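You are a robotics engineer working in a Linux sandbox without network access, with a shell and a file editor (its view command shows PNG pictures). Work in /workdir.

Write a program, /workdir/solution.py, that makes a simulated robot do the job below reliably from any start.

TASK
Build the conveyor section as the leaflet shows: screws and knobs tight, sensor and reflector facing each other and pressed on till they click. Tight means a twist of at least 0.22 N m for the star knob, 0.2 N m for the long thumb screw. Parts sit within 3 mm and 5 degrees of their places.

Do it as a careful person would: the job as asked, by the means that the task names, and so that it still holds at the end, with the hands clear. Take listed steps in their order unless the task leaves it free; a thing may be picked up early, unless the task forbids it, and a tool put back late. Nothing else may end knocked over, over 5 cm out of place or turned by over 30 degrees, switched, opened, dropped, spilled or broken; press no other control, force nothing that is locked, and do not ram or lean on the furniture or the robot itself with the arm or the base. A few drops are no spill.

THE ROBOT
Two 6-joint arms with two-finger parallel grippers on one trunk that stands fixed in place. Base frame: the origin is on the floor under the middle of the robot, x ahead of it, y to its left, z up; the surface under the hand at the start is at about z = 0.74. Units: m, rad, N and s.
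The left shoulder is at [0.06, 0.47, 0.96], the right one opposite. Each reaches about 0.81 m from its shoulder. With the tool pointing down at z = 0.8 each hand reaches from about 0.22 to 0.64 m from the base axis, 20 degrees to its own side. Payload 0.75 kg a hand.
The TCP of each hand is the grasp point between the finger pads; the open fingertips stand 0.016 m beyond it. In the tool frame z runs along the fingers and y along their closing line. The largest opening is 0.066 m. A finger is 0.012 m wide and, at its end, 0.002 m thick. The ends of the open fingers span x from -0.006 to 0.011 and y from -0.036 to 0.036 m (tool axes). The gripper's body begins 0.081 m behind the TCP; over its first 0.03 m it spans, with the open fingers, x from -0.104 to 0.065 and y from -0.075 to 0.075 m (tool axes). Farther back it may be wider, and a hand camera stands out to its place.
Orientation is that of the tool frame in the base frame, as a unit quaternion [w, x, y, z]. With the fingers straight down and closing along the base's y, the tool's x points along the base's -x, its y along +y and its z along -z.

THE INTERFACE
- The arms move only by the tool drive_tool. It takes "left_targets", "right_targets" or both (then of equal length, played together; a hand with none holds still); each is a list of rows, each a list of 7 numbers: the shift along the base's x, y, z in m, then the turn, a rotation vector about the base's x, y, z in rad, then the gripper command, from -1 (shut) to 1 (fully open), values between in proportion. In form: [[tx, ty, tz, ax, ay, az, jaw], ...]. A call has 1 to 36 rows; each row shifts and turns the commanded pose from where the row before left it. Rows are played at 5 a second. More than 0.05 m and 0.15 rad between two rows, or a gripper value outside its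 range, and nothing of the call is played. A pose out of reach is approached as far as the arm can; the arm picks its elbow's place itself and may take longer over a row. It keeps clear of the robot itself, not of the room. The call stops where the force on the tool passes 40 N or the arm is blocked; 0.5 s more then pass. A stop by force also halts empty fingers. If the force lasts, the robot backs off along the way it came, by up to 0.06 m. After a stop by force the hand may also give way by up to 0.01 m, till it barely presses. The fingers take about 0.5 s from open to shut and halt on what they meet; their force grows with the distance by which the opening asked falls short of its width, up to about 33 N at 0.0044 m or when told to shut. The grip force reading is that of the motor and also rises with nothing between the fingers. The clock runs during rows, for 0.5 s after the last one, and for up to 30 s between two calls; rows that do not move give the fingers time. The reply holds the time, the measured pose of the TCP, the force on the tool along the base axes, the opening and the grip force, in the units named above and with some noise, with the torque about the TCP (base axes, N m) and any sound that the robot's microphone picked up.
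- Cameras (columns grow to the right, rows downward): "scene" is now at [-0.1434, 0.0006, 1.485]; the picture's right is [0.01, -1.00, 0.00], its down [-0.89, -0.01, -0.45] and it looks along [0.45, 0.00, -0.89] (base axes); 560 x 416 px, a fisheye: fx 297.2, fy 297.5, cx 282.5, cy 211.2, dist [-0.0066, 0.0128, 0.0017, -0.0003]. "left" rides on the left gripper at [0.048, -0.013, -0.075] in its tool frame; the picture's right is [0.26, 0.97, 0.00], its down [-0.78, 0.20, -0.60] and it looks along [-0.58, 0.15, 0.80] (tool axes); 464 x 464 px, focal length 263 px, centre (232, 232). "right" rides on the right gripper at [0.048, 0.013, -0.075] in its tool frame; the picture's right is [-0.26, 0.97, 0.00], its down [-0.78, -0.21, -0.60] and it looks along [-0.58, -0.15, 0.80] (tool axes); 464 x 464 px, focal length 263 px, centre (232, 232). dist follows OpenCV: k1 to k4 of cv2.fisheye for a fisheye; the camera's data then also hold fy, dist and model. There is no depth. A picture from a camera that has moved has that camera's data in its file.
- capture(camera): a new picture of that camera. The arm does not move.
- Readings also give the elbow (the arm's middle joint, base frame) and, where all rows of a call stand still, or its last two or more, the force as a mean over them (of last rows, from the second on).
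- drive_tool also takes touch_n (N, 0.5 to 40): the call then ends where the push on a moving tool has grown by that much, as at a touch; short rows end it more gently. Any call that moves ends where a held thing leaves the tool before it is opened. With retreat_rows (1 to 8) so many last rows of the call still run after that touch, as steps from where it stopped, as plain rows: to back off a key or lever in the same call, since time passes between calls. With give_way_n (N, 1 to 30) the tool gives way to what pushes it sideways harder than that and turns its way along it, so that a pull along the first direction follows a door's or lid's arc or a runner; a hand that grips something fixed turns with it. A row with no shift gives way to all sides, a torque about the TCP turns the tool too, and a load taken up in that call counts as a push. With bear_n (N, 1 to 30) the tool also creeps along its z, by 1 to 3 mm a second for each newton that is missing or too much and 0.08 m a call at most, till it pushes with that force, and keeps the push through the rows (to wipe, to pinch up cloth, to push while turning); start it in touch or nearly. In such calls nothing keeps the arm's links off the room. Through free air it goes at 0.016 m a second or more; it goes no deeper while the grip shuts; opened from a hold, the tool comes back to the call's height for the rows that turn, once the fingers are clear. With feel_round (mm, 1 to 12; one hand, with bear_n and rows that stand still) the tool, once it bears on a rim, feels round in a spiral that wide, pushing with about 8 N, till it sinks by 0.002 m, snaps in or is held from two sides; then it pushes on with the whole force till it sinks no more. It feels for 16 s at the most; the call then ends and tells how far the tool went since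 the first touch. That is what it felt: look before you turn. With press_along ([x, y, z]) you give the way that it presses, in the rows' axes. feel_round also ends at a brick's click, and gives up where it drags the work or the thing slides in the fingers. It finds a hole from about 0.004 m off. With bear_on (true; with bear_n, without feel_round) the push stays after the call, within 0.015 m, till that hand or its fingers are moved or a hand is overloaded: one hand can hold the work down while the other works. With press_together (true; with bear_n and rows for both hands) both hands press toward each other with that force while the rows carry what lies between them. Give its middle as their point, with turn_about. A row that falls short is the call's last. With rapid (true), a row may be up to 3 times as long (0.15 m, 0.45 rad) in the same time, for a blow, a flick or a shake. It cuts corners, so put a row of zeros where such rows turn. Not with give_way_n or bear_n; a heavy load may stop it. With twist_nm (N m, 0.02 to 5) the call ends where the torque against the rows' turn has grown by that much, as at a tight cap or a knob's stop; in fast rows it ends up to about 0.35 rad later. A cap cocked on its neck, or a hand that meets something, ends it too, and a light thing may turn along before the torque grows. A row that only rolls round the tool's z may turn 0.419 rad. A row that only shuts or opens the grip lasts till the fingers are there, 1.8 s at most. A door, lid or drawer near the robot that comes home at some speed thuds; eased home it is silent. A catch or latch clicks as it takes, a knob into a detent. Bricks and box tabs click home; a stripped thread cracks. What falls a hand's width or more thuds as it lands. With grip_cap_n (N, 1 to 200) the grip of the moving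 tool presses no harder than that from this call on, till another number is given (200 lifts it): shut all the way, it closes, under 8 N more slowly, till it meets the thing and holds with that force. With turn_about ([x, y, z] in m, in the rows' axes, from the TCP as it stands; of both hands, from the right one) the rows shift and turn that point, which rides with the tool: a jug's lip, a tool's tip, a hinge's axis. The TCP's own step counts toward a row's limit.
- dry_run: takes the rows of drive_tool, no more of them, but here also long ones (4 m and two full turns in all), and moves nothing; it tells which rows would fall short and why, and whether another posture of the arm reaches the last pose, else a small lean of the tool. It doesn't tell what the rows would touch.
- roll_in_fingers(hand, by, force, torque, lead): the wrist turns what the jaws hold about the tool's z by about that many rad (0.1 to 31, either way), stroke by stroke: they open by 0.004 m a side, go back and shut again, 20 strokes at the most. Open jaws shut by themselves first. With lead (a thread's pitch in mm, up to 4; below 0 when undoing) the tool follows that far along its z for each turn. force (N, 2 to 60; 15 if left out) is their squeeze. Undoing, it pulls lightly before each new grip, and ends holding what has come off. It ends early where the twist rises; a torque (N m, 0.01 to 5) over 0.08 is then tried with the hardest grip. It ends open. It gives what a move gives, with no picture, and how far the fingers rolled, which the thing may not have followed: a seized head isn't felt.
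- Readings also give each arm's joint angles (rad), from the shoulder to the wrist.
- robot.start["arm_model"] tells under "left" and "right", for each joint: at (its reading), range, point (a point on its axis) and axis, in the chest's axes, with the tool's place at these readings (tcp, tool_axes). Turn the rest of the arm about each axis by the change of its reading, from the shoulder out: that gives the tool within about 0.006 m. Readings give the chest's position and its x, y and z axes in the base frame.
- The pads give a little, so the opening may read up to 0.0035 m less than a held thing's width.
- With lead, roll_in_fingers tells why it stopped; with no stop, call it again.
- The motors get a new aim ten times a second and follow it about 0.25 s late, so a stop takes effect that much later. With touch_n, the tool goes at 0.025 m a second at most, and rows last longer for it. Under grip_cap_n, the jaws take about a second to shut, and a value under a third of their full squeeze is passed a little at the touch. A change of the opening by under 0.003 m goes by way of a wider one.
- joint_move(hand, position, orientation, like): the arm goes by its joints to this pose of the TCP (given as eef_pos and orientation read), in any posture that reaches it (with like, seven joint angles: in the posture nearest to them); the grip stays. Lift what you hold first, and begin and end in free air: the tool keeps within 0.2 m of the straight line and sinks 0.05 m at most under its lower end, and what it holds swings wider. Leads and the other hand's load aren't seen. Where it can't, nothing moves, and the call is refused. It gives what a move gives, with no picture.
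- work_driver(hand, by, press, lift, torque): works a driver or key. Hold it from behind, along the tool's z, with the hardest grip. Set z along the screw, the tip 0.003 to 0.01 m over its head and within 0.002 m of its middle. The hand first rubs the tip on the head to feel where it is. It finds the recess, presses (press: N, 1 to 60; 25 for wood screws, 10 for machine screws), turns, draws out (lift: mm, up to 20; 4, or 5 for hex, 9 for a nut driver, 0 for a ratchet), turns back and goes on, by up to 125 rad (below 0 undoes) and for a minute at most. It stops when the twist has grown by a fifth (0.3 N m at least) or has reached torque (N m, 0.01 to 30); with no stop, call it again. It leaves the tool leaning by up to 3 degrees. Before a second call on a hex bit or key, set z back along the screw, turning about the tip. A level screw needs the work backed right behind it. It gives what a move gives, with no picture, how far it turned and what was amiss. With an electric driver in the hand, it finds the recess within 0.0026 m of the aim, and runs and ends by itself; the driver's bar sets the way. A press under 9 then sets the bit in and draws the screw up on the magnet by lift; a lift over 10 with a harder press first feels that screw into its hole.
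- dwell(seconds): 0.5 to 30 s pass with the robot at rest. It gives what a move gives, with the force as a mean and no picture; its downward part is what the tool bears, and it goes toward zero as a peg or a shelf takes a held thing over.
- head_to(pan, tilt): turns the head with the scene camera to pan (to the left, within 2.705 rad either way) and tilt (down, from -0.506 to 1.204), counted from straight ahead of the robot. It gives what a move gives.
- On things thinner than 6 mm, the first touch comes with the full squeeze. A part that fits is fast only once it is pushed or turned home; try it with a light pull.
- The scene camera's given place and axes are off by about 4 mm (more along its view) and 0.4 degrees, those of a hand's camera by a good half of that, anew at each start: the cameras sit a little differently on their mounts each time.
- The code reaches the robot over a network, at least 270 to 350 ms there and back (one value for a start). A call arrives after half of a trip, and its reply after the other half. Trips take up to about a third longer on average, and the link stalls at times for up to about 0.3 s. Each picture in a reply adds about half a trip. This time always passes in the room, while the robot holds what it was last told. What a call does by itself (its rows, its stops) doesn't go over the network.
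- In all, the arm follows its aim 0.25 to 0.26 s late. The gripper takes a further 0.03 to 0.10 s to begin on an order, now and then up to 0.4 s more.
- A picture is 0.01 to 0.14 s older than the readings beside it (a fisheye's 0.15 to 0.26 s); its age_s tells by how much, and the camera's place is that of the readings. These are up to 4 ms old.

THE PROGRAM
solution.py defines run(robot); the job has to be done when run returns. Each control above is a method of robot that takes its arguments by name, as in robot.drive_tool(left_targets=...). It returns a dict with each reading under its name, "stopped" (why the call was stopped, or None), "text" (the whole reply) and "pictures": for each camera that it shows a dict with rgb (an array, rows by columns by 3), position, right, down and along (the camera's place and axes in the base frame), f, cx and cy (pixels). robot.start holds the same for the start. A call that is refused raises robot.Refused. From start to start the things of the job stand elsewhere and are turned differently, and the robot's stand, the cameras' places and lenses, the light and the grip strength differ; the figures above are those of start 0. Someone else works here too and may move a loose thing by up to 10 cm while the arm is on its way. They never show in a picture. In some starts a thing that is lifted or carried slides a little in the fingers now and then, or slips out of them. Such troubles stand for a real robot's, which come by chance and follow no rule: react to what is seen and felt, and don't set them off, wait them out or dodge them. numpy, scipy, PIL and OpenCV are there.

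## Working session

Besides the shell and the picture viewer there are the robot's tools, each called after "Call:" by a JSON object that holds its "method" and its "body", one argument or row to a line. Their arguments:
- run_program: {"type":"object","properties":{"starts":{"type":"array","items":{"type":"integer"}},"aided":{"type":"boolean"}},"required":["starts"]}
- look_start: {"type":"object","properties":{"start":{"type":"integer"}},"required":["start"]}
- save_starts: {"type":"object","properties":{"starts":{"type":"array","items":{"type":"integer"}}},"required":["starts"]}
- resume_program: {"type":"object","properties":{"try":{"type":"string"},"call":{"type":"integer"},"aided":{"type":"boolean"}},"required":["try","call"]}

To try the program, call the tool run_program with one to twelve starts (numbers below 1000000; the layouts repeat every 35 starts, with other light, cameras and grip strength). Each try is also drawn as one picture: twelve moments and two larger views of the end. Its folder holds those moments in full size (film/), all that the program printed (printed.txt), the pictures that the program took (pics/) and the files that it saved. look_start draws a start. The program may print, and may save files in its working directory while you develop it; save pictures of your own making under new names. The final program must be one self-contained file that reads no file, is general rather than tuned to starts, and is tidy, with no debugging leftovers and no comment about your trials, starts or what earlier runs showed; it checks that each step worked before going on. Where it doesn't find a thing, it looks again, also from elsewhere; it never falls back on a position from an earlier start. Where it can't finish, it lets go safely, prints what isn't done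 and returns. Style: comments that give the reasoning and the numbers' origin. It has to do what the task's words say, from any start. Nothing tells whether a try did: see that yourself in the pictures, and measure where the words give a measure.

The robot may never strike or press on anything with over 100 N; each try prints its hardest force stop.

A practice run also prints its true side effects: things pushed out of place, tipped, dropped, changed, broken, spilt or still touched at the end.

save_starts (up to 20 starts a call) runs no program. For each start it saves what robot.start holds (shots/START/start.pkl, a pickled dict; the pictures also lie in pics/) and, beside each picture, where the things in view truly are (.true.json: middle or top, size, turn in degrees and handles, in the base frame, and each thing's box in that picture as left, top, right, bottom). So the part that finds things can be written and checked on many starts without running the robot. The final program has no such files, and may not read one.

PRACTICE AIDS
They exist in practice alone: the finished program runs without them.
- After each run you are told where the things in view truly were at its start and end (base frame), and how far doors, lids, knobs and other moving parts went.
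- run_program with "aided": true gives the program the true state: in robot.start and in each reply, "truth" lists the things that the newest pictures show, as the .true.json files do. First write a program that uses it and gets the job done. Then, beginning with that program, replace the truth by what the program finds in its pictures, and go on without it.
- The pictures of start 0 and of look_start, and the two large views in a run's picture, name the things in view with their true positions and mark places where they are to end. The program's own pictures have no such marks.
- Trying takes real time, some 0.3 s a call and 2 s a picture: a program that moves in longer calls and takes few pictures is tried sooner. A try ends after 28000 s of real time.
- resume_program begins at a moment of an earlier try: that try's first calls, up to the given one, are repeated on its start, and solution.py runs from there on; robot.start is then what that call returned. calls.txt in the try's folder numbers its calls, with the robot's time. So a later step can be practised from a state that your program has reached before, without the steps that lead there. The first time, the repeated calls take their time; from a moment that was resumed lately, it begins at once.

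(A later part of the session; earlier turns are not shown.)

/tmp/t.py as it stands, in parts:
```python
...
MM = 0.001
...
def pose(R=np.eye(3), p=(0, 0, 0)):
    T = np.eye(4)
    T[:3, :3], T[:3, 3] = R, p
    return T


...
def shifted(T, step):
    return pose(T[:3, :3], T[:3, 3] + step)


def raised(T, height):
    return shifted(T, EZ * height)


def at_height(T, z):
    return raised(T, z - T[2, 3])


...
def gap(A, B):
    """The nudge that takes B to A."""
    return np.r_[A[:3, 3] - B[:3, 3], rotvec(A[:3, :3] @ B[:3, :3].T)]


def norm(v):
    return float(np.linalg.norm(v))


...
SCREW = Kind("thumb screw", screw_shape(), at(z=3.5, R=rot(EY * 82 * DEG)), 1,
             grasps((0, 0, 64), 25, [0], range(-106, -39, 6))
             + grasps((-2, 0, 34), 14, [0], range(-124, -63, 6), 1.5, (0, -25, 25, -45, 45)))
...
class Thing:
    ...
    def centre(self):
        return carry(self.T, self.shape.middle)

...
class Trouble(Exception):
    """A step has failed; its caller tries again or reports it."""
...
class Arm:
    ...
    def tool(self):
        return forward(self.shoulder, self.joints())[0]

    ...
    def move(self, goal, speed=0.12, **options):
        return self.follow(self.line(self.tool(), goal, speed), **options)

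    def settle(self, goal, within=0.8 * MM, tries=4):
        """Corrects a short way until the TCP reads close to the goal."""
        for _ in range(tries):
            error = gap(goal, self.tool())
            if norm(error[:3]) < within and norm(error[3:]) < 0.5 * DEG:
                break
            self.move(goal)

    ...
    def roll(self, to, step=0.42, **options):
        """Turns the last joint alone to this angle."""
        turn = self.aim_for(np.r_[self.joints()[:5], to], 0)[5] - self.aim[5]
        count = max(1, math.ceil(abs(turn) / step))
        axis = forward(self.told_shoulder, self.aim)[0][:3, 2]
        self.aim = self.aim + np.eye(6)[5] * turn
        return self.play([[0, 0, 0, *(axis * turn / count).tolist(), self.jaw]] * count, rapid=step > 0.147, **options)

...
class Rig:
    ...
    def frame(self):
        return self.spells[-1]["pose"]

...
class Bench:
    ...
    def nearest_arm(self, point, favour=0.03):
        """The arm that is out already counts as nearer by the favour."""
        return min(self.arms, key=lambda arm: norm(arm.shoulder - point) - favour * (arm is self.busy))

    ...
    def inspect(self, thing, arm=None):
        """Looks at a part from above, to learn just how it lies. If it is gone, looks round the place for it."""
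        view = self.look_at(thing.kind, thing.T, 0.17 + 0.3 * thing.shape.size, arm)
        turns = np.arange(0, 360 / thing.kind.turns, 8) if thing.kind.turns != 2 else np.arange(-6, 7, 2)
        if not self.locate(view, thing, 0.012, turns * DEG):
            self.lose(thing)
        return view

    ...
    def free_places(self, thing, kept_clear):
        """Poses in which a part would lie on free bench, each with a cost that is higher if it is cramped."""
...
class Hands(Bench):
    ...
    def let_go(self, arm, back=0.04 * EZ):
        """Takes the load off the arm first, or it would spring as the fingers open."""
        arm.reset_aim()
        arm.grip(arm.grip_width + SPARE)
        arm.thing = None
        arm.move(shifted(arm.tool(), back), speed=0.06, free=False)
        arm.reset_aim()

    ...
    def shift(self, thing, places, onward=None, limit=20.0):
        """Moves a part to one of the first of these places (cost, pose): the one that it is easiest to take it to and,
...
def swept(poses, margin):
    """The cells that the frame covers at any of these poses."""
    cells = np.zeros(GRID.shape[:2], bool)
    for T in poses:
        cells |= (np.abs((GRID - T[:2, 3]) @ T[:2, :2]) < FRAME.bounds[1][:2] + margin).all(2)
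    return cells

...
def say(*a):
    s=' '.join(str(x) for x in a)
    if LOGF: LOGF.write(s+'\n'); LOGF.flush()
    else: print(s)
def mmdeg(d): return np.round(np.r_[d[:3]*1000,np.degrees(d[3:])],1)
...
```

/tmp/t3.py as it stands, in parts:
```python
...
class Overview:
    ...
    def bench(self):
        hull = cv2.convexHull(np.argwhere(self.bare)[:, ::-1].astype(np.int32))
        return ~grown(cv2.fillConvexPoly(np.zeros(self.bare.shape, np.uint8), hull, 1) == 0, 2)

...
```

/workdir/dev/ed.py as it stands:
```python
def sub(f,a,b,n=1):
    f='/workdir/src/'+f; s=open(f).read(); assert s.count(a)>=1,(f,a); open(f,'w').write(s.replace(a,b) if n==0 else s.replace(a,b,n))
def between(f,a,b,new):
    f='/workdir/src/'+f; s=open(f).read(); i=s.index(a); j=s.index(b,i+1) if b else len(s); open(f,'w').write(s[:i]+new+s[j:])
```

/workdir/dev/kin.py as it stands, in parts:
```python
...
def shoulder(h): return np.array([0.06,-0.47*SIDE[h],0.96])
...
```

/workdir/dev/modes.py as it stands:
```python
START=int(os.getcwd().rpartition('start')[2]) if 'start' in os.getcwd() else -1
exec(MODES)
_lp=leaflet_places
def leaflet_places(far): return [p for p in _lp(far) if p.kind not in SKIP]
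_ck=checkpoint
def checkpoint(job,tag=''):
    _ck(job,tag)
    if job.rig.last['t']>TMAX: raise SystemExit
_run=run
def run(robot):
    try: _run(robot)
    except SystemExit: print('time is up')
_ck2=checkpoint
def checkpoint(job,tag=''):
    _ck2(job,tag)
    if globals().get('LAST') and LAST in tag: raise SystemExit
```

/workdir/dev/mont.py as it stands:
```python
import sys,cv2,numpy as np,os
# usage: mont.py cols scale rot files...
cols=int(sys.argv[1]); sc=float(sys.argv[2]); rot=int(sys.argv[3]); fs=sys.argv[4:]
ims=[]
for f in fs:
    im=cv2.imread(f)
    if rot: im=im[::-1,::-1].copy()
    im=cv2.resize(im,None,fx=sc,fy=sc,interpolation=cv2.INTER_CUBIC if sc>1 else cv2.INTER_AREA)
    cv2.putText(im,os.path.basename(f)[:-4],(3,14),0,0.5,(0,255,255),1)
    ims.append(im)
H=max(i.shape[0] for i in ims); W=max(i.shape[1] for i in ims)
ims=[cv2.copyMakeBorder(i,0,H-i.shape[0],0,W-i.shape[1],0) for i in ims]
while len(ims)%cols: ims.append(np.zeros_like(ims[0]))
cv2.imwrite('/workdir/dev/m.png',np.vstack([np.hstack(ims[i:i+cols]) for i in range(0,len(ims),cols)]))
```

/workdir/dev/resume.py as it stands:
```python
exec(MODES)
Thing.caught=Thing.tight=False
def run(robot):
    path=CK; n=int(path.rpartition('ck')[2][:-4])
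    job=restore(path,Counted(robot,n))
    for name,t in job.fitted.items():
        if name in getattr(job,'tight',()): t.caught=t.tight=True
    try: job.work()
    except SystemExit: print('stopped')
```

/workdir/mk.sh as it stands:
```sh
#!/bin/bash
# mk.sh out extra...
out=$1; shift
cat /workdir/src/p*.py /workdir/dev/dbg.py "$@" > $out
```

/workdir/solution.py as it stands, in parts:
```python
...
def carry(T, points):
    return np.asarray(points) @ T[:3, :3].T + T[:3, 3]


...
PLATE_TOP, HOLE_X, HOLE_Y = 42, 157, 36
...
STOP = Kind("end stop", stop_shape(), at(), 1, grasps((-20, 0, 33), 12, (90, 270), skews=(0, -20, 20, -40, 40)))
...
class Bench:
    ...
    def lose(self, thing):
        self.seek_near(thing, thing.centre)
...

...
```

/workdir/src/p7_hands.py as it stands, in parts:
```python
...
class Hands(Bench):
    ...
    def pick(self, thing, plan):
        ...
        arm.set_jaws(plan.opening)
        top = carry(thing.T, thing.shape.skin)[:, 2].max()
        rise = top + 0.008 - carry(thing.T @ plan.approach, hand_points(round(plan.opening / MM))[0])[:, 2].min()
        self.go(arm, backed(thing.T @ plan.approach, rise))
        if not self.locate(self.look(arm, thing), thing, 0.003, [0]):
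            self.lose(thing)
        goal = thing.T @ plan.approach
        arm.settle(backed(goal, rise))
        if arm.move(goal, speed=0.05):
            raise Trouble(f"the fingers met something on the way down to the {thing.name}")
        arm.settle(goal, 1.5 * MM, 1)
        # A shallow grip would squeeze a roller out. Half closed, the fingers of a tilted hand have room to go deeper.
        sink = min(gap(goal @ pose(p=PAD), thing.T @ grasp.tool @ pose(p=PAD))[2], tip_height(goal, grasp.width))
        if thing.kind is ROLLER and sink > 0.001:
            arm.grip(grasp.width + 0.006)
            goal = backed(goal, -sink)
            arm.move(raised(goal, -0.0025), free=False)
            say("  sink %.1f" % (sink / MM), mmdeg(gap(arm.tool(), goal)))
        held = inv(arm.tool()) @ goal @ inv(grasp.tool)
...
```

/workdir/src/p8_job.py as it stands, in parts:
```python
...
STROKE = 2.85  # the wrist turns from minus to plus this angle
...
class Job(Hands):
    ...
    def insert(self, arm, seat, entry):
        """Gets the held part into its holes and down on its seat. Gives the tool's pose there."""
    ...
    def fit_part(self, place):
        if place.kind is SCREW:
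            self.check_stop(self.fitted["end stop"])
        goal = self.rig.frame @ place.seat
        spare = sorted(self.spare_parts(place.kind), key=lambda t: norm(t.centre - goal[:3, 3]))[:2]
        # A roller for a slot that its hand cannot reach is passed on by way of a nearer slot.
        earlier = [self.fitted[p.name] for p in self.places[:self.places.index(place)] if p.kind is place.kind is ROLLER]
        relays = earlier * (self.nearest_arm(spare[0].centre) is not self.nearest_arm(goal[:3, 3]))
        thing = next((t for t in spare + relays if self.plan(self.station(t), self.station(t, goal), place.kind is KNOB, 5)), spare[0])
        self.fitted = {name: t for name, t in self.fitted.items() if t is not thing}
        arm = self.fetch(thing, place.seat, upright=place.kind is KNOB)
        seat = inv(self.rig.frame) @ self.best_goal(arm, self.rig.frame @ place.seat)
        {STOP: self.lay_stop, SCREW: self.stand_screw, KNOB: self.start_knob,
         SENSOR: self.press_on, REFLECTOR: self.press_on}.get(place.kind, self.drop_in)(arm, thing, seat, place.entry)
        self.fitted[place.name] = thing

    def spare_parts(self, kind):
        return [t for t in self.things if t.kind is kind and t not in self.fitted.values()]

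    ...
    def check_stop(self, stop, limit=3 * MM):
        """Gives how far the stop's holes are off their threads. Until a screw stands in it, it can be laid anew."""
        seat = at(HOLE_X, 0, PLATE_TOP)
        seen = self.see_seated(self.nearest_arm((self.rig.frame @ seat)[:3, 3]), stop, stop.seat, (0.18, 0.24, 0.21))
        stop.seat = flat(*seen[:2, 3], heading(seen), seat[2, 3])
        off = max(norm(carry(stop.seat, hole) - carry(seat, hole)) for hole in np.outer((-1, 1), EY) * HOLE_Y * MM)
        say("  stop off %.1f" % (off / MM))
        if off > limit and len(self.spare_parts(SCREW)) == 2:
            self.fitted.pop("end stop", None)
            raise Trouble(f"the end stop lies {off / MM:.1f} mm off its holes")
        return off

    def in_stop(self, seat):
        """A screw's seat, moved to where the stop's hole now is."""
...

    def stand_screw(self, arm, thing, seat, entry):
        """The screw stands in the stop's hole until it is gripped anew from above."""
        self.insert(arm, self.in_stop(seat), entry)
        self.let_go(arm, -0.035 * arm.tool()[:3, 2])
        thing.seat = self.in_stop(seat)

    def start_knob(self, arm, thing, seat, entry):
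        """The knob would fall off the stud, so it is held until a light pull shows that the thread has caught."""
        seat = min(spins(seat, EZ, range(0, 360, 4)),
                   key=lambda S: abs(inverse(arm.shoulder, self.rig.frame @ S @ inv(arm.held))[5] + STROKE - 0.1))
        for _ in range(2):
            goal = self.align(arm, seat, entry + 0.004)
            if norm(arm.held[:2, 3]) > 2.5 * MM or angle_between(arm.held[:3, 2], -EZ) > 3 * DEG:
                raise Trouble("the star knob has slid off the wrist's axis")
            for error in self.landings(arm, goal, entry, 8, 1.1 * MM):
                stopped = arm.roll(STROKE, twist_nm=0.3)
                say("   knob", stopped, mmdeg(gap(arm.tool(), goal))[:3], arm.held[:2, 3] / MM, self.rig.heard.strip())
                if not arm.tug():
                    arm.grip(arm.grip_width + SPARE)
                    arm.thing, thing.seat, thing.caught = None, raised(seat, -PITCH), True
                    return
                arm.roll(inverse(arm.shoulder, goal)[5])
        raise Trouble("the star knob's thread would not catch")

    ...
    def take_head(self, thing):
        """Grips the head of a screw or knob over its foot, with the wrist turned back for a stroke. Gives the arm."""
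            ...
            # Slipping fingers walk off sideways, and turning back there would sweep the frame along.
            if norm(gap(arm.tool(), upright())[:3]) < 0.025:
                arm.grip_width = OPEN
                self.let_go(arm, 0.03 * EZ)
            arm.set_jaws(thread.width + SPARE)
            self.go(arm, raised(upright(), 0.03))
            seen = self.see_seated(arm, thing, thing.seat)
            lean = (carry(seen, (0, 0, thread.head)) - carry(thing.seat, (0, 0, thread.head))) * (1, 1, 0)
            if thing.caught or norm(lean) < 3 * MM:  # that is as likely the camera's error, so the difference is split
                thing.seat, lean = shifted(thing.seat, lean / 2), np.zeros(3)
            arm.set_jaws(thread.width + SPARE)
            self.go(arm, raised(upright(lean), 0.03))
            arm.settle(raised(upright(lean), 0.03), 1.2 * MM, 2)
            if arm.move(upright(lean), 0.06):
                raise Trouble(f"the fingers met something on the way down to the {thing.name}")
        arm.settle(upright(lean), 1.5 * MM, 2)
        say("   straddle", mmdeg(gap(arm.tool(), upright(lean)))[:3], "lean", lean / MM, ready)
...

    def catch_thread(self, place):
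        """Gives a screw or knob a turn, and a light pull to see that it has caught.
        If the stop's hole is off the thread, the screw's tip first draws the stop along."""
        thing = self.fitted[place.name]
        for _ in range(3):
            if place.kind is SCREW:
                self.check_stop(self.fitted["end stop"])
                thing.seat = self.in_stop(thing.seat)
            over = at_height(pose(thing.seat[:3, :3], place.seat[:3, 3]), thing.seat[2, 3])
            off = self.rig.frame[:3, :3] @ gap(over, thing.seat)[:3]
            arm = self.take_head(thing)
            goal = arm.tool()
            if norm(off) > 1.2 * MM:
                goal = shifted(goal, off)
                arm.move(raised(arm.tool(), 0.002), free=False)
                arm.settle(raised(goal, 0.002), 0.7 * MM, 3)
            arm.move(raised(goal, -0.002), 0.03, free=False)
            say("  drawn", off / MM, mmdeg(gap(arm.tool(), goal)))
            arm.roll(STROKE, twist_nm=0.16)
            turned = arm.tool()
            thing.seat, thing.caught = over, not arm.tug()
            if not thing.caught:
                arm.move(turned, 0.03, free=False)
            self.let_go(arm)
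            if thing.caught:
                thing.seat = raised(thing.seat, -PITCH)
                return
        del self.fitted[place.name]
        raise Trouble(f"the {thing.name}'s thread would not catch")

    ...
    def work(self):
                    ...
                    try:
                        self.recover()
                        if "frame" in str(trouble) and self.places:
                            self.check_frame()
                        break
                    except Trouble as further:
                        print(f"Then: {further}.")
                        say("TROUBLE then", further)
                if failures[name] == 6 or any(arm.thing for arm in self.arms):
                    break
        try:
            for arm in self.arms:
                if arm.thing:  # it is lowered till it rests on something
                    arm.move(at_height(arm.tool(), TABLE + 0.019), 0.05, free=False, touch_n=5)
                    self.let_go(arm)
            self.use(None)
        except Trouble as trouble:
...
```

View /workdir/dev/m.png

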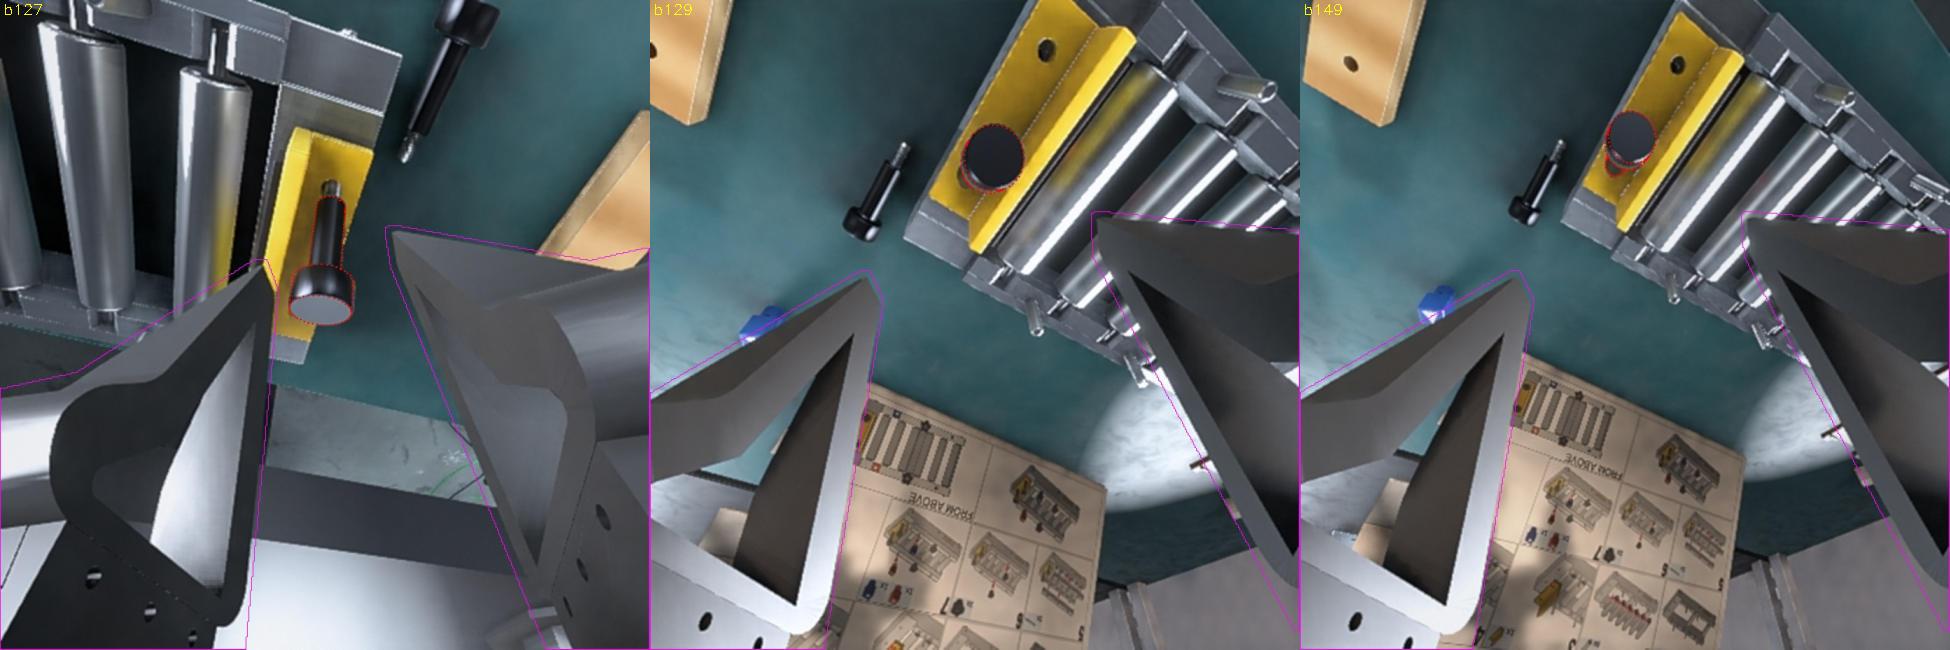

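```bash
cd /workdir && for r in runs/038_* runs/033_*; do echo -n "${r: -4}: "; grep -E "stop off|checkpoint.*(screw|stop)|straddle.*False|TROUBLE.*(screw|stop)" $r/log.txt | sed -E 's/.*stop off ([0-9.]+)/\1/; s/.*checkpoint [0-9]+ (...)[a-z]* the (.).*/|\1-\2/; s/.*straddle.*lean \[ *(-?[0-9]+)\.[0-9]* +(-?[0-9]+)\..*/(\1,\2)/; s/TROUBLE.*/T!/' | tr '\n' ' ' | cut -c1-220; echo; done
```

```text
1044: |fit-e 1.8 |fit-f 2.4 |sta-f 3.1 (-2,3) |fit-n 1.8 |sta-n 0.5 (0,0) |tig-f (0,0) |tig-n (0,0) 

1045: |fit-e 1.7 |fit-f 1.5 |sta-f 1.4 (0,0) |fit-n 1.3 |sta-n 2.1 (0,0) |tig-f (0,0) |tig-n (0,0) (0,0) 

1046: |fit-e 2.5 |fit-f 2.7 |sta-f 4.8 (10,-3) T! |sta-f 4.8 (6,-7) T! |sta-f 4.9 (7,-6) T! |sta-f 4.9 (8,-3) T! |sta-f 4.9 (6,-6) T! |sta-f 4.9 (6,-6) T! 

1047: |fit-e 1.0 |fit-f 1.0 |sta-f 1.0 (0,0) |fit-n 1.0 T! |fit-n 1.0 T! |fit-n 1.1 |sta-n 1.4 (0,0) |tig-f (0,0) |tig-n (0,0) (0,0) 

1048: |fit-e 2.9 |fit-f 2.7 |sta-f 1.9 (0,0) |fit-n 1.9 |sta-n 2.8 (-2,2) |tig-f (0,0) |tig-n (0,0) 

1049: |fit-e 3.2 |fit-f 3.2 |sta-f 2.9 (0,0) |fit-n 0.3 |sta-n 0.9 (0,0) |tig-f (0,0) (0,0) |tig-n (0,0) 

1050: |fit-e 2.8 |fit-f 2.8 |sta-f 3.8 (4,1) |fit-n 1.7 |sta-n 1.5 (0,0) |tig-f (0,0) |tig-n (0,0) (0,0) 

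1051: 
1052: |fit-e 2.0 |fit-f 2.3 |sta-f 1.5 (0,0) |fit-n 2.3 |sta-n 0.7 (0,0) |tig-f (0,0) |tig-n (0,0) 

1053: |fit-e 1.0 |fit-f 1.1 |sta-f 0.8 (0,0) |fit-n 1.0 T! |fit-n 1.0 |sta-n 1.0 (0,0) |tig-f (0,0) |tig-n (0,0) 

1057: |fit-e T! |fit-e 0.9 |fit-f 1.3 |sta-f 1.0 (0,0) |fit-n 1.5 |sta-n 1.4 (0,0) |tig-f (0,0) |tig-n (0,0) 

1058: |fit-e 1.4 |fit-f 1.4 T! |fit-f 1.4 |sta-f 1.5 (0,0) |fit-n 0.4 |sta-n 0.9 (0,0) |tig-f (0,0) |tig-n (0,0) (0,0) 

1031: |fit-e 0.6 |fit-f 0.6 |fit-n 1.5 |tig-f (-3,3) T! |tig-f T! |fit-f 13.6 T! |fit-f 13.6 |tig-f (0,0) |tig-n (0,0) (0,0) 

1032: |fit-e 2.7 |fit-f 2.8 |fit-n 1.8 |tig-f (0,0) |tig-n (0,0) (0,0) (0,0) (0,0) (0,0) 

1033: |fit-e 1.8 |fit-f 1.9 |fit-n 2.0 |tig-f (0,0) |tig-n (0,0) 

1034: |fit-e T! |fit-e 1.6 |fit-f 1.6 |fit-n 1.6 |tig-f (0,0) |tig-n (0,0) 

1036: |fit-e 2.3 |fit-f 2.4 |fit-n 1.8 |tig-f (0,0) (0,0) |tig-n (-5,0) T! |tig-n (9,5) T! |tig-n T! |fit-n 7.2 |tig-n (-4,1) T! |tig-n (-5,1) T! |tig-n (-5,2) T! 

1037: |fit-e 1.8 |fit-f 1.8 |fit-n 2.4 |tig-f (0,0) (0,0) |tig-n (0,0) (0,0) (0,0) (0,0) 

1038: |fit-e 1.3 |fit-f 1.3 |fit-n 1.2 |tig-f (0,0) |tig-n (0,0) (0,0) 

1039: 
1040: |fit-e 1.7 |fit-f 1.8 |fit-n 1.2 |tig-f (0,0) |tig-n (0,0) (0,0) (0,0) 

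1041: |fit-e 0.6 |fit-f 0.7 |fit-n 0.5 |tig-f (0,0) |tig-n (0,0) 

1042: |fit-e 1.3 |fit-f 1.3 |fit-n 1.2 |tig-f (0,0) (0,0) T! |tig-f (0,0) (0,0) T! |tig-f (0,0) T! |tig-f (0,0) |tig-n (0,0) 

1043: |fit-e 1.8 |fit-f 1.9 |fit-n 1.3 |tig-f (0,0) (0,0) 
```

```bash
cd /workdir && cat > /tmp/e3.py <<'EOF'
exec(open('/workdir/dev/ed.py').read())
between('p8_job.py','''    def stand_screw''','''    def start_knob''','''    def draw_stop(self, arm, seat, goal):
        """Takes a held screw, with the tool at about the goal and the tip in the stop's hole, to the mouth of its thread.
        The stop is drawn along; left a few millimetres off, it would let the screw keel over."""
        off = self.rig.frame[:3, :3] @ gap(seat, self.in_stop(seat))[:3]
        if norm(off) > 1.2 * MM:
            goal = shifted(goal, off)
            arm.move(raised(arm.tool(), 0.002), free=False)
            arm.settle(raised(goal, 0.002), 0.7 * MM, 3)
        arm.move(raised(goal, -0.002), 0.03, free=False)
        say("  drawn", off / MM, mmdeg(gap(arm.tool(), goal)))

    def stand_screw(self, arm, thing, seat, entry):
        """The screw stands in the stop's hole until it is gripped anew from above."""
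        self.draw_stop(arm, seat, self.insert(arm, self.in_stop(seat), entry))
        self.let_go(arm, -0.035 * arm.tool()[:3, 2])
        thing.seat = seat

    def take_out(self, screw):
        """Lays a screw that stands badly in the stop back on the bench."""
        arm = self.nearest_arm(screw.centre)
        self.inspect(screw, arm)
        if not self.shift(screw, [(cost + abs(norm(T[:2, 3] - arm.shoulder[:2]) - 0.42) + 0.3 * norm(T[:2, 3] - screw.centre[:2]), T)
                                  for cost, T in self.free_places(screw, swept([self.rig.frame], 0.04))]):
            raise Trouble("the thumb screw cannot be taken out of the stop again")

''')
sub('p8_job.py','''        if place.kind is SCREW:
            self.check_stop(self.fitted["end stop"])
        goal = self.rig.frame @ place.seat
''','''        if place.kind is SCREW:
            for screw in self.spare_parts(SCREW):
                if screw.seat is not None:
                    self.take_out(screw)
            self.check_stop(self.fitted["end stop"])
        goal = self.rig.frame @ place.seat
''')
sub('p8_job.py','''        self.fitted = {name: t for name, t in self.fitted.items() if t is not thing}
        arm = self.fetch''','''        self.unfit(thing)
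        arm = self.fetch''')
sub('p8_job.py','''    def spare_parts(self, kind):''','''    def unfit(self, thing):
        self.fitted = {name: t for name, t in self.fitted.items() if t is not thing}

    def spare_parts(self, kind):''')
sub('p8_job.py','''            self.fitted.pop("end stop", None)
''','''            self.unfit(stop)
''')
sub('p8_job.py','''            if thing.caught or norm(lean) < 3 * MM:''','''            if not thing.caught and norm(lean) > 12 * MM:
                self.unfit(thing)
                thing.seat = seen
                raise Trouble(f"the {thing.name} has keeled over")
            if thing.caught or norm(lean) < 3 * MM:''')
between('p8_job.py','''    def catch_thread''','''            arm.roll(STROKE, twist_nm=0.16)''','''    def catch_thread(self, place):
        """Gives a screw or knob a turn, and a light pull to see that it has caught."""
        thing = self.fitted[place.name]
        for _ in range(3):
            over = at_height(pose(thing.seat[:3, :3], place.seat[:3, 3]), thing.seat[2, 3])
            if place.kind is SCREW:
                self.check_stop(self.fitted["end stop"])
                thing.seat = self.in_stop(over)
            arm = self.take_head(thing)
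            if place.kind is SCREW:
                self.draw_stop(arm, over, arm.tool())
''')
sub('p8_job.py','''        del self.fitted[place.name]
''','''        self.unfit(thing)
''')
EOF
python3 /tmp/e3.py; sed -n '/def catch_thread/,/def tighten/p' src/p8_job.py
```

```text
    def catch_thread(self, place):
        """Gives a screw or knob a turn, and a light pull to see that it has caught."""
        thing = self.fitted[place.name]
        for _ in range(3):
            over = at_height(pose(thing.seat[:3, :3], place.seat[:3, 3]), thing.seat[2, 3])
            if place.kind is SCREW:
                self.check_stop(self.fitted["end stop"])
                thing.seat = self.in_stop(over)
            arm = self.take_head(thing)
            if place.kind is SCREW:
                self.draw_stop(arm, over, arm.tool())
            arm.roll(STROKE, twist_nm=0.16)
            turned = arm.tool()
            thing.seat, thing.caught = over, not arm.tug()
            if not thing.caught:
                arm.move(turned, 0.03, free=False)
            self.let_go(arm)
            if thing.caught:
                thing.seat = raised(thing.seat, -PITCH)
                return
        self.unfit(thing)
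        raise Trouble(f"the {thing.name}'s thread would not catch")

    def tighten(self, place):
```

```bash
cd /workdir && cat > /tmp/e3.py <<'EOF'
exec(open('/workdir/dev/ed.py').read())
between('p8_job.py','''    def draw_stop''','''        if norm(off) > 1.2 * MM:''','''    def onto_thread(self, arm, goal, off):
        """Lowers a held screw or knob onto its thread, which is off from the goal by this much in the frame's axes.
        A screw draws the stop along; left a few millimetres off, that would let it keel over."""
        off = self.rig.frame[:3, :3] @ off
''')
sub('p8_job.py','self.draw_stop(arm, seat, self.insert(arm, self.in_stop(seat), entry))','self.onto_thread(arm, self.insert(arm, self.in_stop(seat), entry), gap(seat, self.in_stop(seat))[:3])')
sub('p8_job.py','''            arm = self.take_head(thing)
            if place.kind is SCREW:
                self.draw_stop(arm, over, arm.tool())
''','''            off = gap(over, thing.seat)[:3]
            arm = self.take_head(thing)
            self.onto_thread(arm, arm.tool(), off)
''')
EOF
python3 /tmp/e3.py; cat > /tmp/m.py <<'EOF'
MODES="""SKIP=(); COLLECT=False; TMAX=3600; LAST='tightening'; CK='/workdir/runs/038_start1046/ck432.pkl'"""
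EOF
./mk.sh solution.py /tmp/m.py dev/modes.py dev/resume.py; python3 dev/lint.py solution.py | head
```

```text
unused local T spins
unused local axis spins
unused local z box
unused local length solids
unused local radius solids
unused local z knob_shape
unused local point grasps
unused local width grasps
unused local leans grasps
unused local cost grasps
```

Call:
{"method": "resume_program", "body": {
  "try": "038_start1046",
  "call": 432
}}

```text
start 1046: the program ran to its end; ended at 3050 s after 715 calls; force stops 0; side effects: none; picture: runs/039_start1046/film.png
truly, at the start (base frame, m): conveyor frame middle [0.512, 0.147, 0.785], turned -90.0 degrees; short steel roller middle [0.315, 0.491, 0.762], turned -91.0 degrees; short steel roller middle [0.365, 0.49, 0.762], turned -91.0 degrees; short steel roller middle [0.415, 0.489, 0.762], turned -91.0 degrees; short steel roller middle [0.465, 0.487, 0.762], turned -91.0 degrees; short steel roller middle [0.515, 0.486, 0.762], turned -91.0 degrees; short steel roller middle [0.565, 0.485, 0.762], turned -91.0 degrees; guide rail middle [0.305, 0.178, 0.751], turned -98.0 degrees; guide rail middle [0.457, 0.361, 0.751], turned 178.0 degrees; end stop middle [0.597, -0.226, 0.762], turned -168.0 degrees; star knob middle [0.326, -0.254, 0.752], turned -47.0 degrees; star knob middle [0.375, 0.204, 0.752], turned 112.0 degrees; long thumb screw middle [0.457, -0.296, 0.749], turned 67.0 degrees; long thumb screw middle [0.489, -0.075, 0.749], turned 93.0 degrees; light sensor middle [0.648, -0.103, 0.76], turned -63.0 degrees; reflector middle [0.387, 0.002, 0.76], turned 176.0 degrees
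truly, at the end (base frame, m): conveyor frame middle [0.399, 0.119, 0.785], turned -87.0 degrees; short steel roller middle [0.4, 0.118, 0.786], turned -177.0 degrees; short steel roller middle [0.394, 0.217, 0.786], turned -177.0 degrees; short steel roller middle [0.392, 0.267, 0.786], turned -177.0 degrees; short steel roller middle [0.398, 0.168, 0.786], turned -177.0 degrees; short steel roller middle [0.402, 0.068, 0.786], turned -177.0 degrees; short steel roller middle [0.403, 0.017, 0.786], turned -177.0 degrees; guide rail middle [0.487, 0.629, 0.751], turned -20.0 degrees; guide rail middle [0.473, 0.684, 0.751], turned 160.0 degrees; end stop middle [0.439, -0.158, 0.76], turned -90.0 degrees; star knob middle [0.326, -0.254, 0.752], turned -47.0 degrees; star knob middle [0.394, 0.602, 0.752], turned 73.0 degrees; long thumb screw middle [0.539, -0.14, 0.75], turned 168.0 degrees; long thumb screw middle [0.486, -0.062, 0.75], turned -15.0 degrees; light sensor middle [0.648, -0.103, 0.76], turned -63.0 degrees; reflector middle [0.343, 0.6, 0.76], turned 180.0 degrees
While starting the far thumb screw: the thumb screw has keeled over.
While fitting the far thumb screw: the thumb screw is no longer where it was.
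While looking for the thumb screw: it was not found.
While looking for the thumb screw: it was not found.
While looking for the thumb screw: it was not found.
While looking for the thumb screw: it was not found.
While fitting the far thumb screw: the end stop lies 4.7 mm off its holes.
While fitting the end stop: the grip on the end stop closed to 0 mm.
While fitting the end stop: the grip on the end stop closed to 0 mm.
While fitting the end stop: the end stop is no longer where it was.
While fitting the end stop: the end stop is no longer where it was.
While fitting the end stop: the end stop is no longer where it was.
While fitting the end stop: the end stop is no longer where it was.
Not done: end stop, far thumb screw, near thumb screw, far rail, near rail, far star knob, near star knob, reflector, light sensor.
```

```bash
cd /workdir && cut -c1-150 runs/039_start1046/log.txt | grep -v "slid?\|merit\|stock\|sweep\|guess" | head -150
```

```text
== checkpoint 432 starting the far thumb screw t=928
 932.1 p1 frame right score 0.56 n 533 [ 0.3  0.1 -0.2 -0.2 -0.2 -0. ]
 932.1 p2 seated end stop right score 0.75 n 177 [-1.9 -0.2 -0.2  0.3  0.  -0.6]
  stop off 4.7
 938.0 p3 frame right score 0.59 n 166 [ 0.2  0.2 -0.   0.  -0.2  0. ]
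 938.0 p4 seated thumb screw right score 0.74 n 123 [  1.   -1.2  -1.6   3.7 -27.7  -0.4]
TROUBLE starting the far thumb screw the thumb screw has keeled over 
== checkpoint 441 fitting the far thumb screw t=946
 952.1 p5 thumb screw right score 0.69 n 73 [-10.1  22.8  -1.   -0.1   0.2  45.4]
shift thumb screw [ 0.32 -0.13  0.74] 0 right 2.90 11
 968.9 p6 thumb screw right score 0.22 n 85 [ 3.1 -1.9  0.7  0.  -0.1 -3.7]
 991.3 p11 hunt thumb screw right score 0.27 n 318 [0. 0. 0. 0. 0. 0.]
TROUBLE fitting the far thumb screw the thumb screw is no longer where it was 
== checkpoint 462 looking for the thumb screw t=1028
1258.0 p54 hunt thumb screw right score 0.16 n 210 [0. 0. 0. 0. 0. 0.]
1313.9 p58 hunt thumb screw left score 0.26 n 396 [0. 0. 0. 0. 0. 0.]
1358.6 p62 hunt thumb screw left score 0.07 n 103 [0. 0. 0. 0. 0. 0.]
TROUBLE looking for the thumb screw it was not found 
== checkpoint 579 looking for the thumb screw t=1396
1622.2 p105 hunt thumb screw right score 0.32 n 285 [0. 0. 0. 0. 0. 0.]
1676.8 p109 hunt thumb screw left score 0.13 n 100 [0. 0. 0. 0. 0. 0.]
1722.8 p113 hunt thumb screw left score 0.01 n 65 [0. 0. 0. 0. 0. 0.]
TROUBLE looking for the thumb screw it was not found 
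== checkpoint 696 looking for the thumb screw t=1760
1998.3 p156 hunt thumb screw right score 0.28 n 371 [0. 0. 0. 0. 0. 0.]
2053.7 p160 hunt thumb screw left score 0.16 n 203 [0. 0. 0. 0. 0. 0.]
2098.6 p164 hunt thumb screw left score 0.00 n 56 [0. 0. 0. 0. 0. 0.]
TROUBLE looking for the thumb screw it was not found 
== checkpoint 813 looking for the thumb screw t=2135
2355.1 p207 hunt thumb screw right score 0.24 n 295 [0. 0. 0. 0. 0. 0.]
2411.2 p211 hunt thumb screw left score 0.20 n 122 [0. 0. 0. 0. 0. 0.]
2457.0 p215 hunt thumb screw left score 0.08 n 93 [0. 0. 0. 0. 0. 0.]
TROUBLE looking for the thumb screw it was not found 
== checkpoint 930 looking for the thumb screw t=2494
2730.8 p258 hunt thumb screw right score 0.43 n 334 [0. 0. 0. 0. 0. 0.]
== checkpoint 1029 fitting the far thumb screw t=2731
2763.4 p259 frame right score 0.56 n 520 [-0.2 -0.2 -0.3 -0.2 -0.2 -0. ]
2763.4 p260 seated end stop right score 0.75 n 224 [-0.1  0.1 -0.4  0.4 -0.   0.1]
  stop off 4.7
TROUBLE fitting the far thumb screw the end stop lies 4.7 mm off its holes 
== checkpoint 1036 fitting the end stop t=2771
2772.4 p261 end stop right score 0.75 n 224 [-0.2  0.2 -0.1  0.1 -0.   0.1]
plan end stop right 0.12 0 24
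2777.6 p262 end stop right score 0.65 n 202 [ 0.5 -0.1 -0.3 -0.5  0.1 -0.3]
  grip 0.3 of 12.0 [-0.1  7.4 14.9  1.8 -0.9  0.3]
TROUBLE fitting the end stop the grip on the end stop closed to 0 mm 
== checkpoint 1052 fitting the end stop t=2794
2797.9 p263 end stop right score 0.37 n 209 [-4.2 11.9 -0.3  0.2  0.   0.9]
plan end stop right 0.17 -6 24
2803.4 p264 end stop right score 0.38 n 214 [-1.2 -5.2 -0.   0.1  0.  -0.9]
  grip 0.0 of 12.0 [-0.5 -2.7 -1.7 -0.3 -0.2  0.2]
TROUBLE fitting the end stop the grip on the end stop closed to 0 mm 
== checkpoint 1068 fitting the end stop t=2820
2824.0 p265 end stop right score 0.28 n 224 [-0.8  6.6 -0.  -0.  -0.  -0.2]
2842.0 p270 hunt end stop right score 0.22 n 583 [0. 0. 0. 0. 0. 0.]
TROUBLE fitting the end stop the end stop is no longer where it was 
== checkpoint 1083 looking for the end stop t=2879
== checkpoint 1107 fitting the end stop t=2934
2938.2 p279 end stop right score 0.31 n 192 [ 0.4 -8.6  0.2  0.  -0.  -0.2]
TROUBLE fitting the end stop the end stop is no longer where it was 
== checkpoint 1116 fitting the end stop t=2951
2953.8 p281 end stop right score 0.33 n 192 [  0.8 -12.6   0.2  -0.    0.   -0. ]
plan end stop right 0.34 0 24
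2959.0 p282 end stop right score 0.28 n 191 [-0.4  1.   0.   0.  -0.   0. ]
2977.4 p287 hunt end stop right score 0.52 n 839 [0. 0. 0. 0. 0. 0.]
TROUBLE fitting the end stop the end stop is no longer where it was 
== checkpoint 1133 fitting the end stop t=3014
3016.7 p288 end stop right score 0.42 n 263 [ 0.1 -0.5 -0.2 -0.1  0.1 -0.7]
TROUBLE fitting the end stop the end stop is no longer where it was 
```

View /workdir/runs/039_start1046/film.png

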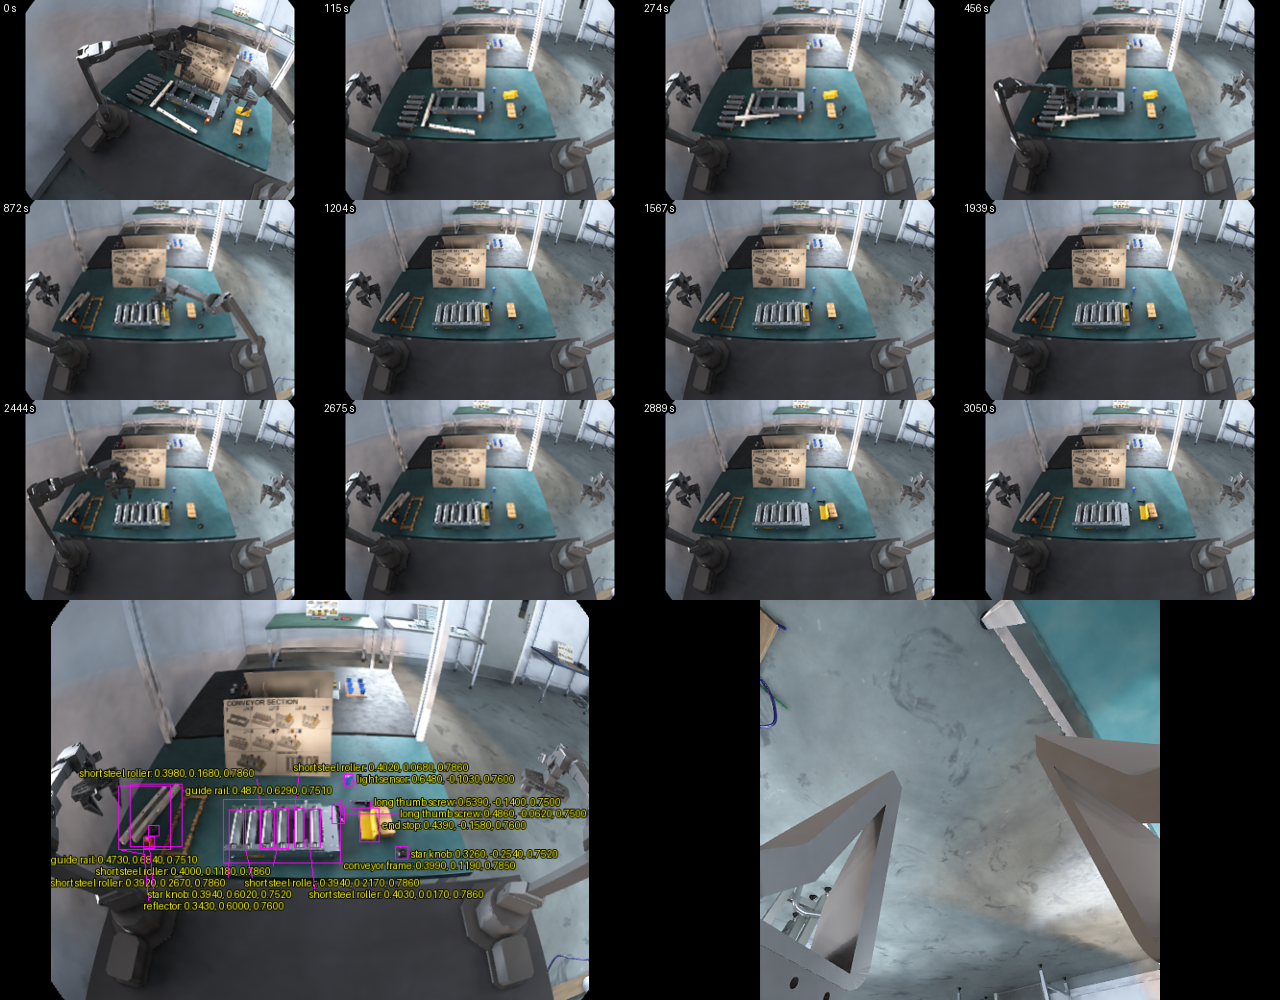

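```bash
cd /workdir && cat > /tmp/e3.py <<'EOF'
exec(open('/workdir/dev/ed.py').read())
sub('p8_job.py','''        """Lays a screw that stands badly in the stop back on the bench."""
        arm = self.nearest_arm(screw.centre)
        self.inspect(screw, arm)
''','''        """Lays a screw that stands badly in the stop, or has fallen on it, back on the bench."""
        arm = self.nearest_arm(screw.centre)
''')
sub('p8_job.py','''            raise Trouble("the thumb screw cannot be taken out of the stop again")
''','''            self.lose(screw)
''')
sub('p8_job.py','''        if place.kind is SCREW:
            for screw in self.spare_parts(SCREW):
                if screw.seat is not None:
                    self.take_out(screw)
            self.check_stop(self.fitted["end stop"])
        goal = self.rig.frame @ place.seat
''','''        goal = self.rig.frame @ place.seat
        for screw in self.spare_parts(SCREW) if place.kind in (STOP, SCREW) else ():
            if norm(screw.centre - carry(self.rig.frame, np.array([HOLE_X, 0, PLATE_TOP + 50]) * MM)) < 0.075:
                self.take_out(screw)
        if place.kind is SCREW:
            self.check_stop(self.fitted["end stop"])
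''')
sub('p8_job.py','''                if failures[name] == 6 or any(arm.thing for arm in self.arms):''','''                if failures[name] == (3 if method == self.find_again else 7) or any(arm.thing for arm in self.arms):''')
EOF
python3 /tmp/e3.py; cat > /tmp/m.py <<'EOF'
MODES="""SKIP=(); COLLECT=False; TMAX=1500; LAST='tightening'; CK='/workdir/runs/038_start1046/ck432.pkl'"""
_ck3=None
EOF
cat > /tmp/guard.py <<'EOF'
_ck4=checkpoint
def checkpoint(job,tag=''):
    _ck4(job,tag)
    if 'looking for' in tag: raise SystemExit
EOF
./mk.sh solution.py /tmp/m.py dev/modes.py dev/resume.py /tmp/guard.py; python3 -c "import ast;ast.parse(open('/workdir/solution.py').read())"; python3 dev/mont.py 3 0.7 0 runs/039_start1046/v/005.jpg runs/039_start1046/v/006.jpg runs/039_start1046/v/262.jpg
```

```text
(no output)
```

View /workdir/dev/m.png

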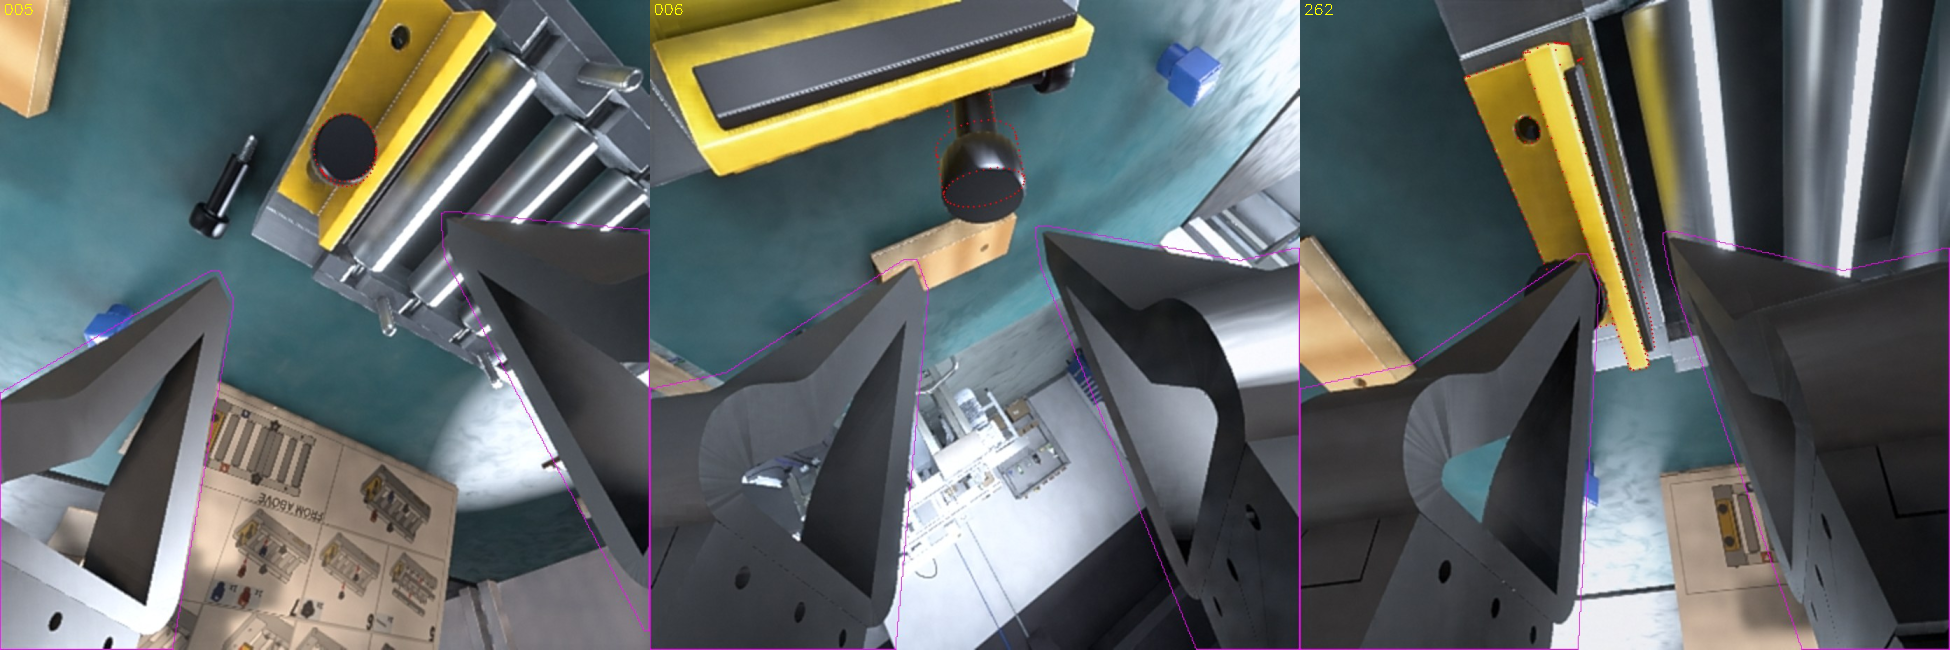

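```bash
cd /workdir && cat > /tmp/e3.py <<'EOF'
exec(open('/workdir/dev/ed.py').read())
sub('p7_hands.py','''        if arm.move(goal, speed=0.05):
            raise Trouble(f"the fingers met something on the way down to the {thing.name}")
''','''        if arm.move(goal, speed=0.05) or gap(arm.tool(), goal)[2] > 0.009:  # in free air it comes within 4 mm
            raise Trouble(f"the fingers met something on the way down to the {thing.name}")
''')
EOF
python3 /tmp/e3.py; grep -h "  grip" runs/038_*/log.txt | sed -E 's/.*\[ *(-?[0-9.]+) +(-?[0-9.]+) +(-?[0-9.]+).*/\3/' | sort -n | tail -5 | tr '\n' ' '; ./mk.sh solution.py /tmp/m.py dev/modes.py dev/resume.py /tmp/guard.py; python3 -c "import ast;ast.parse(open('/workdir/solution.py').read())"
```

```text
2.3 2.5 3. 3.1 3.2 
```

Call:
{"method": "resume_program", "body": {
  "try": "038_start1046",
  "call": 432
}}

```text
start 1046: the program ran to its end; ended at 1334 s after 235 calls; force stops 0; side effects: none; picture: runs/040_start1046/film.png
truly, at the start (base frame, m): conveyor frame middle [0.512, 0.147, 0.785], turned -90.0 degrees; short steel roller middle [0.315, 0.491, 0.762], turned -91.0 degrees; short steel roller middle [0.365, 0.49, 0.762], turned -91.0 degrees; short steel roller middle [0.415, 0.489, 0.762], turned -91.0 degrees; short steel roller middle [0.465, 0.487, 0.762], turned -91.0 degrees; short steel roller middle [0.515, 0.486, 0.762], turned -91.0 degrees; short steel roller middle [0.565, 0.485, 0.762], turned -91.0 degrees; guide rail middle [0.305, 0.178, 0.751], turned -98.0 degrees; guide rail middle [0.457, 0.361, 0.751], turned 178.0 degrees; end stop middle [0.597, -0.226, 0.762], turned -168.0 degrees; star knob middle [0.326, -0.254, 0.752], turned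 -47.0 degrees; star knob middle [0.375, 0.204, 0.752], turned 112.0 degrees; long thumb screw middle [0.457, -0.296, 0.749], turned 67.0 degrees; long thumb screw middle [0.489, -0.075, 0.749], turned 93.0 degrees; light sensor middle [0.648, -0.103, 0.76], turned -63.0 degrees; reflector middle [0.387, 0.002, 0.76], turned 176.0 degrees
truly, at the end (base frame, m): conveyor frame middle [0.399, 0.119, 0.785], turned -87.0 degrees; short steel roller middle [0.4, 0.118, 0.786], turned -177.0 degrees; short steel roller middle [0.394, 0.217, 0.786], turned -177.0 degrees; short steel roller middle [0.392, 0.267, 0.786], turned -177.0 degrees; short steel roller middle [0.398, 0.168, 0.786], turned -177.0 degrees; short steel roller middle [0.402, 0.068, 0.786], turned -177.0 degrees; short steel roller middle [0.403, 0.017, 0.786], turned -177.0 degrees; guide rail middle [0.487, 0.629, 0.751], turned -20.0 degrees; guide rail middle [0.473, 0.684, 0.751], turned 160.0 degrees; end stop middle [0.407, -0.032, 0.804], turned -88.0 degrees; star knob middle [0.326, -0.254, 0.752], turned -47.0 degrees; star knob middle [0.394, 0.602, 0.752], turned 73.0 degrees; long thumb screw middle [0.443, -0.036, 0.816], turned 83.0 degrees; long thumb screw middle [0.371, -0.039, 0.816], turned -123.0 degrees; reflector middle [0.343, 0.6, 0.76], turned 180.0 degrees; screw block middle [0.455, -0.21, 0.75], turned -90.0 degrees
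While starting the far thumb screw: the thumb screw has keeled over.
While fitting the far thumb screw: the end stop lies 5.3 mm off its holes.
stopped
```

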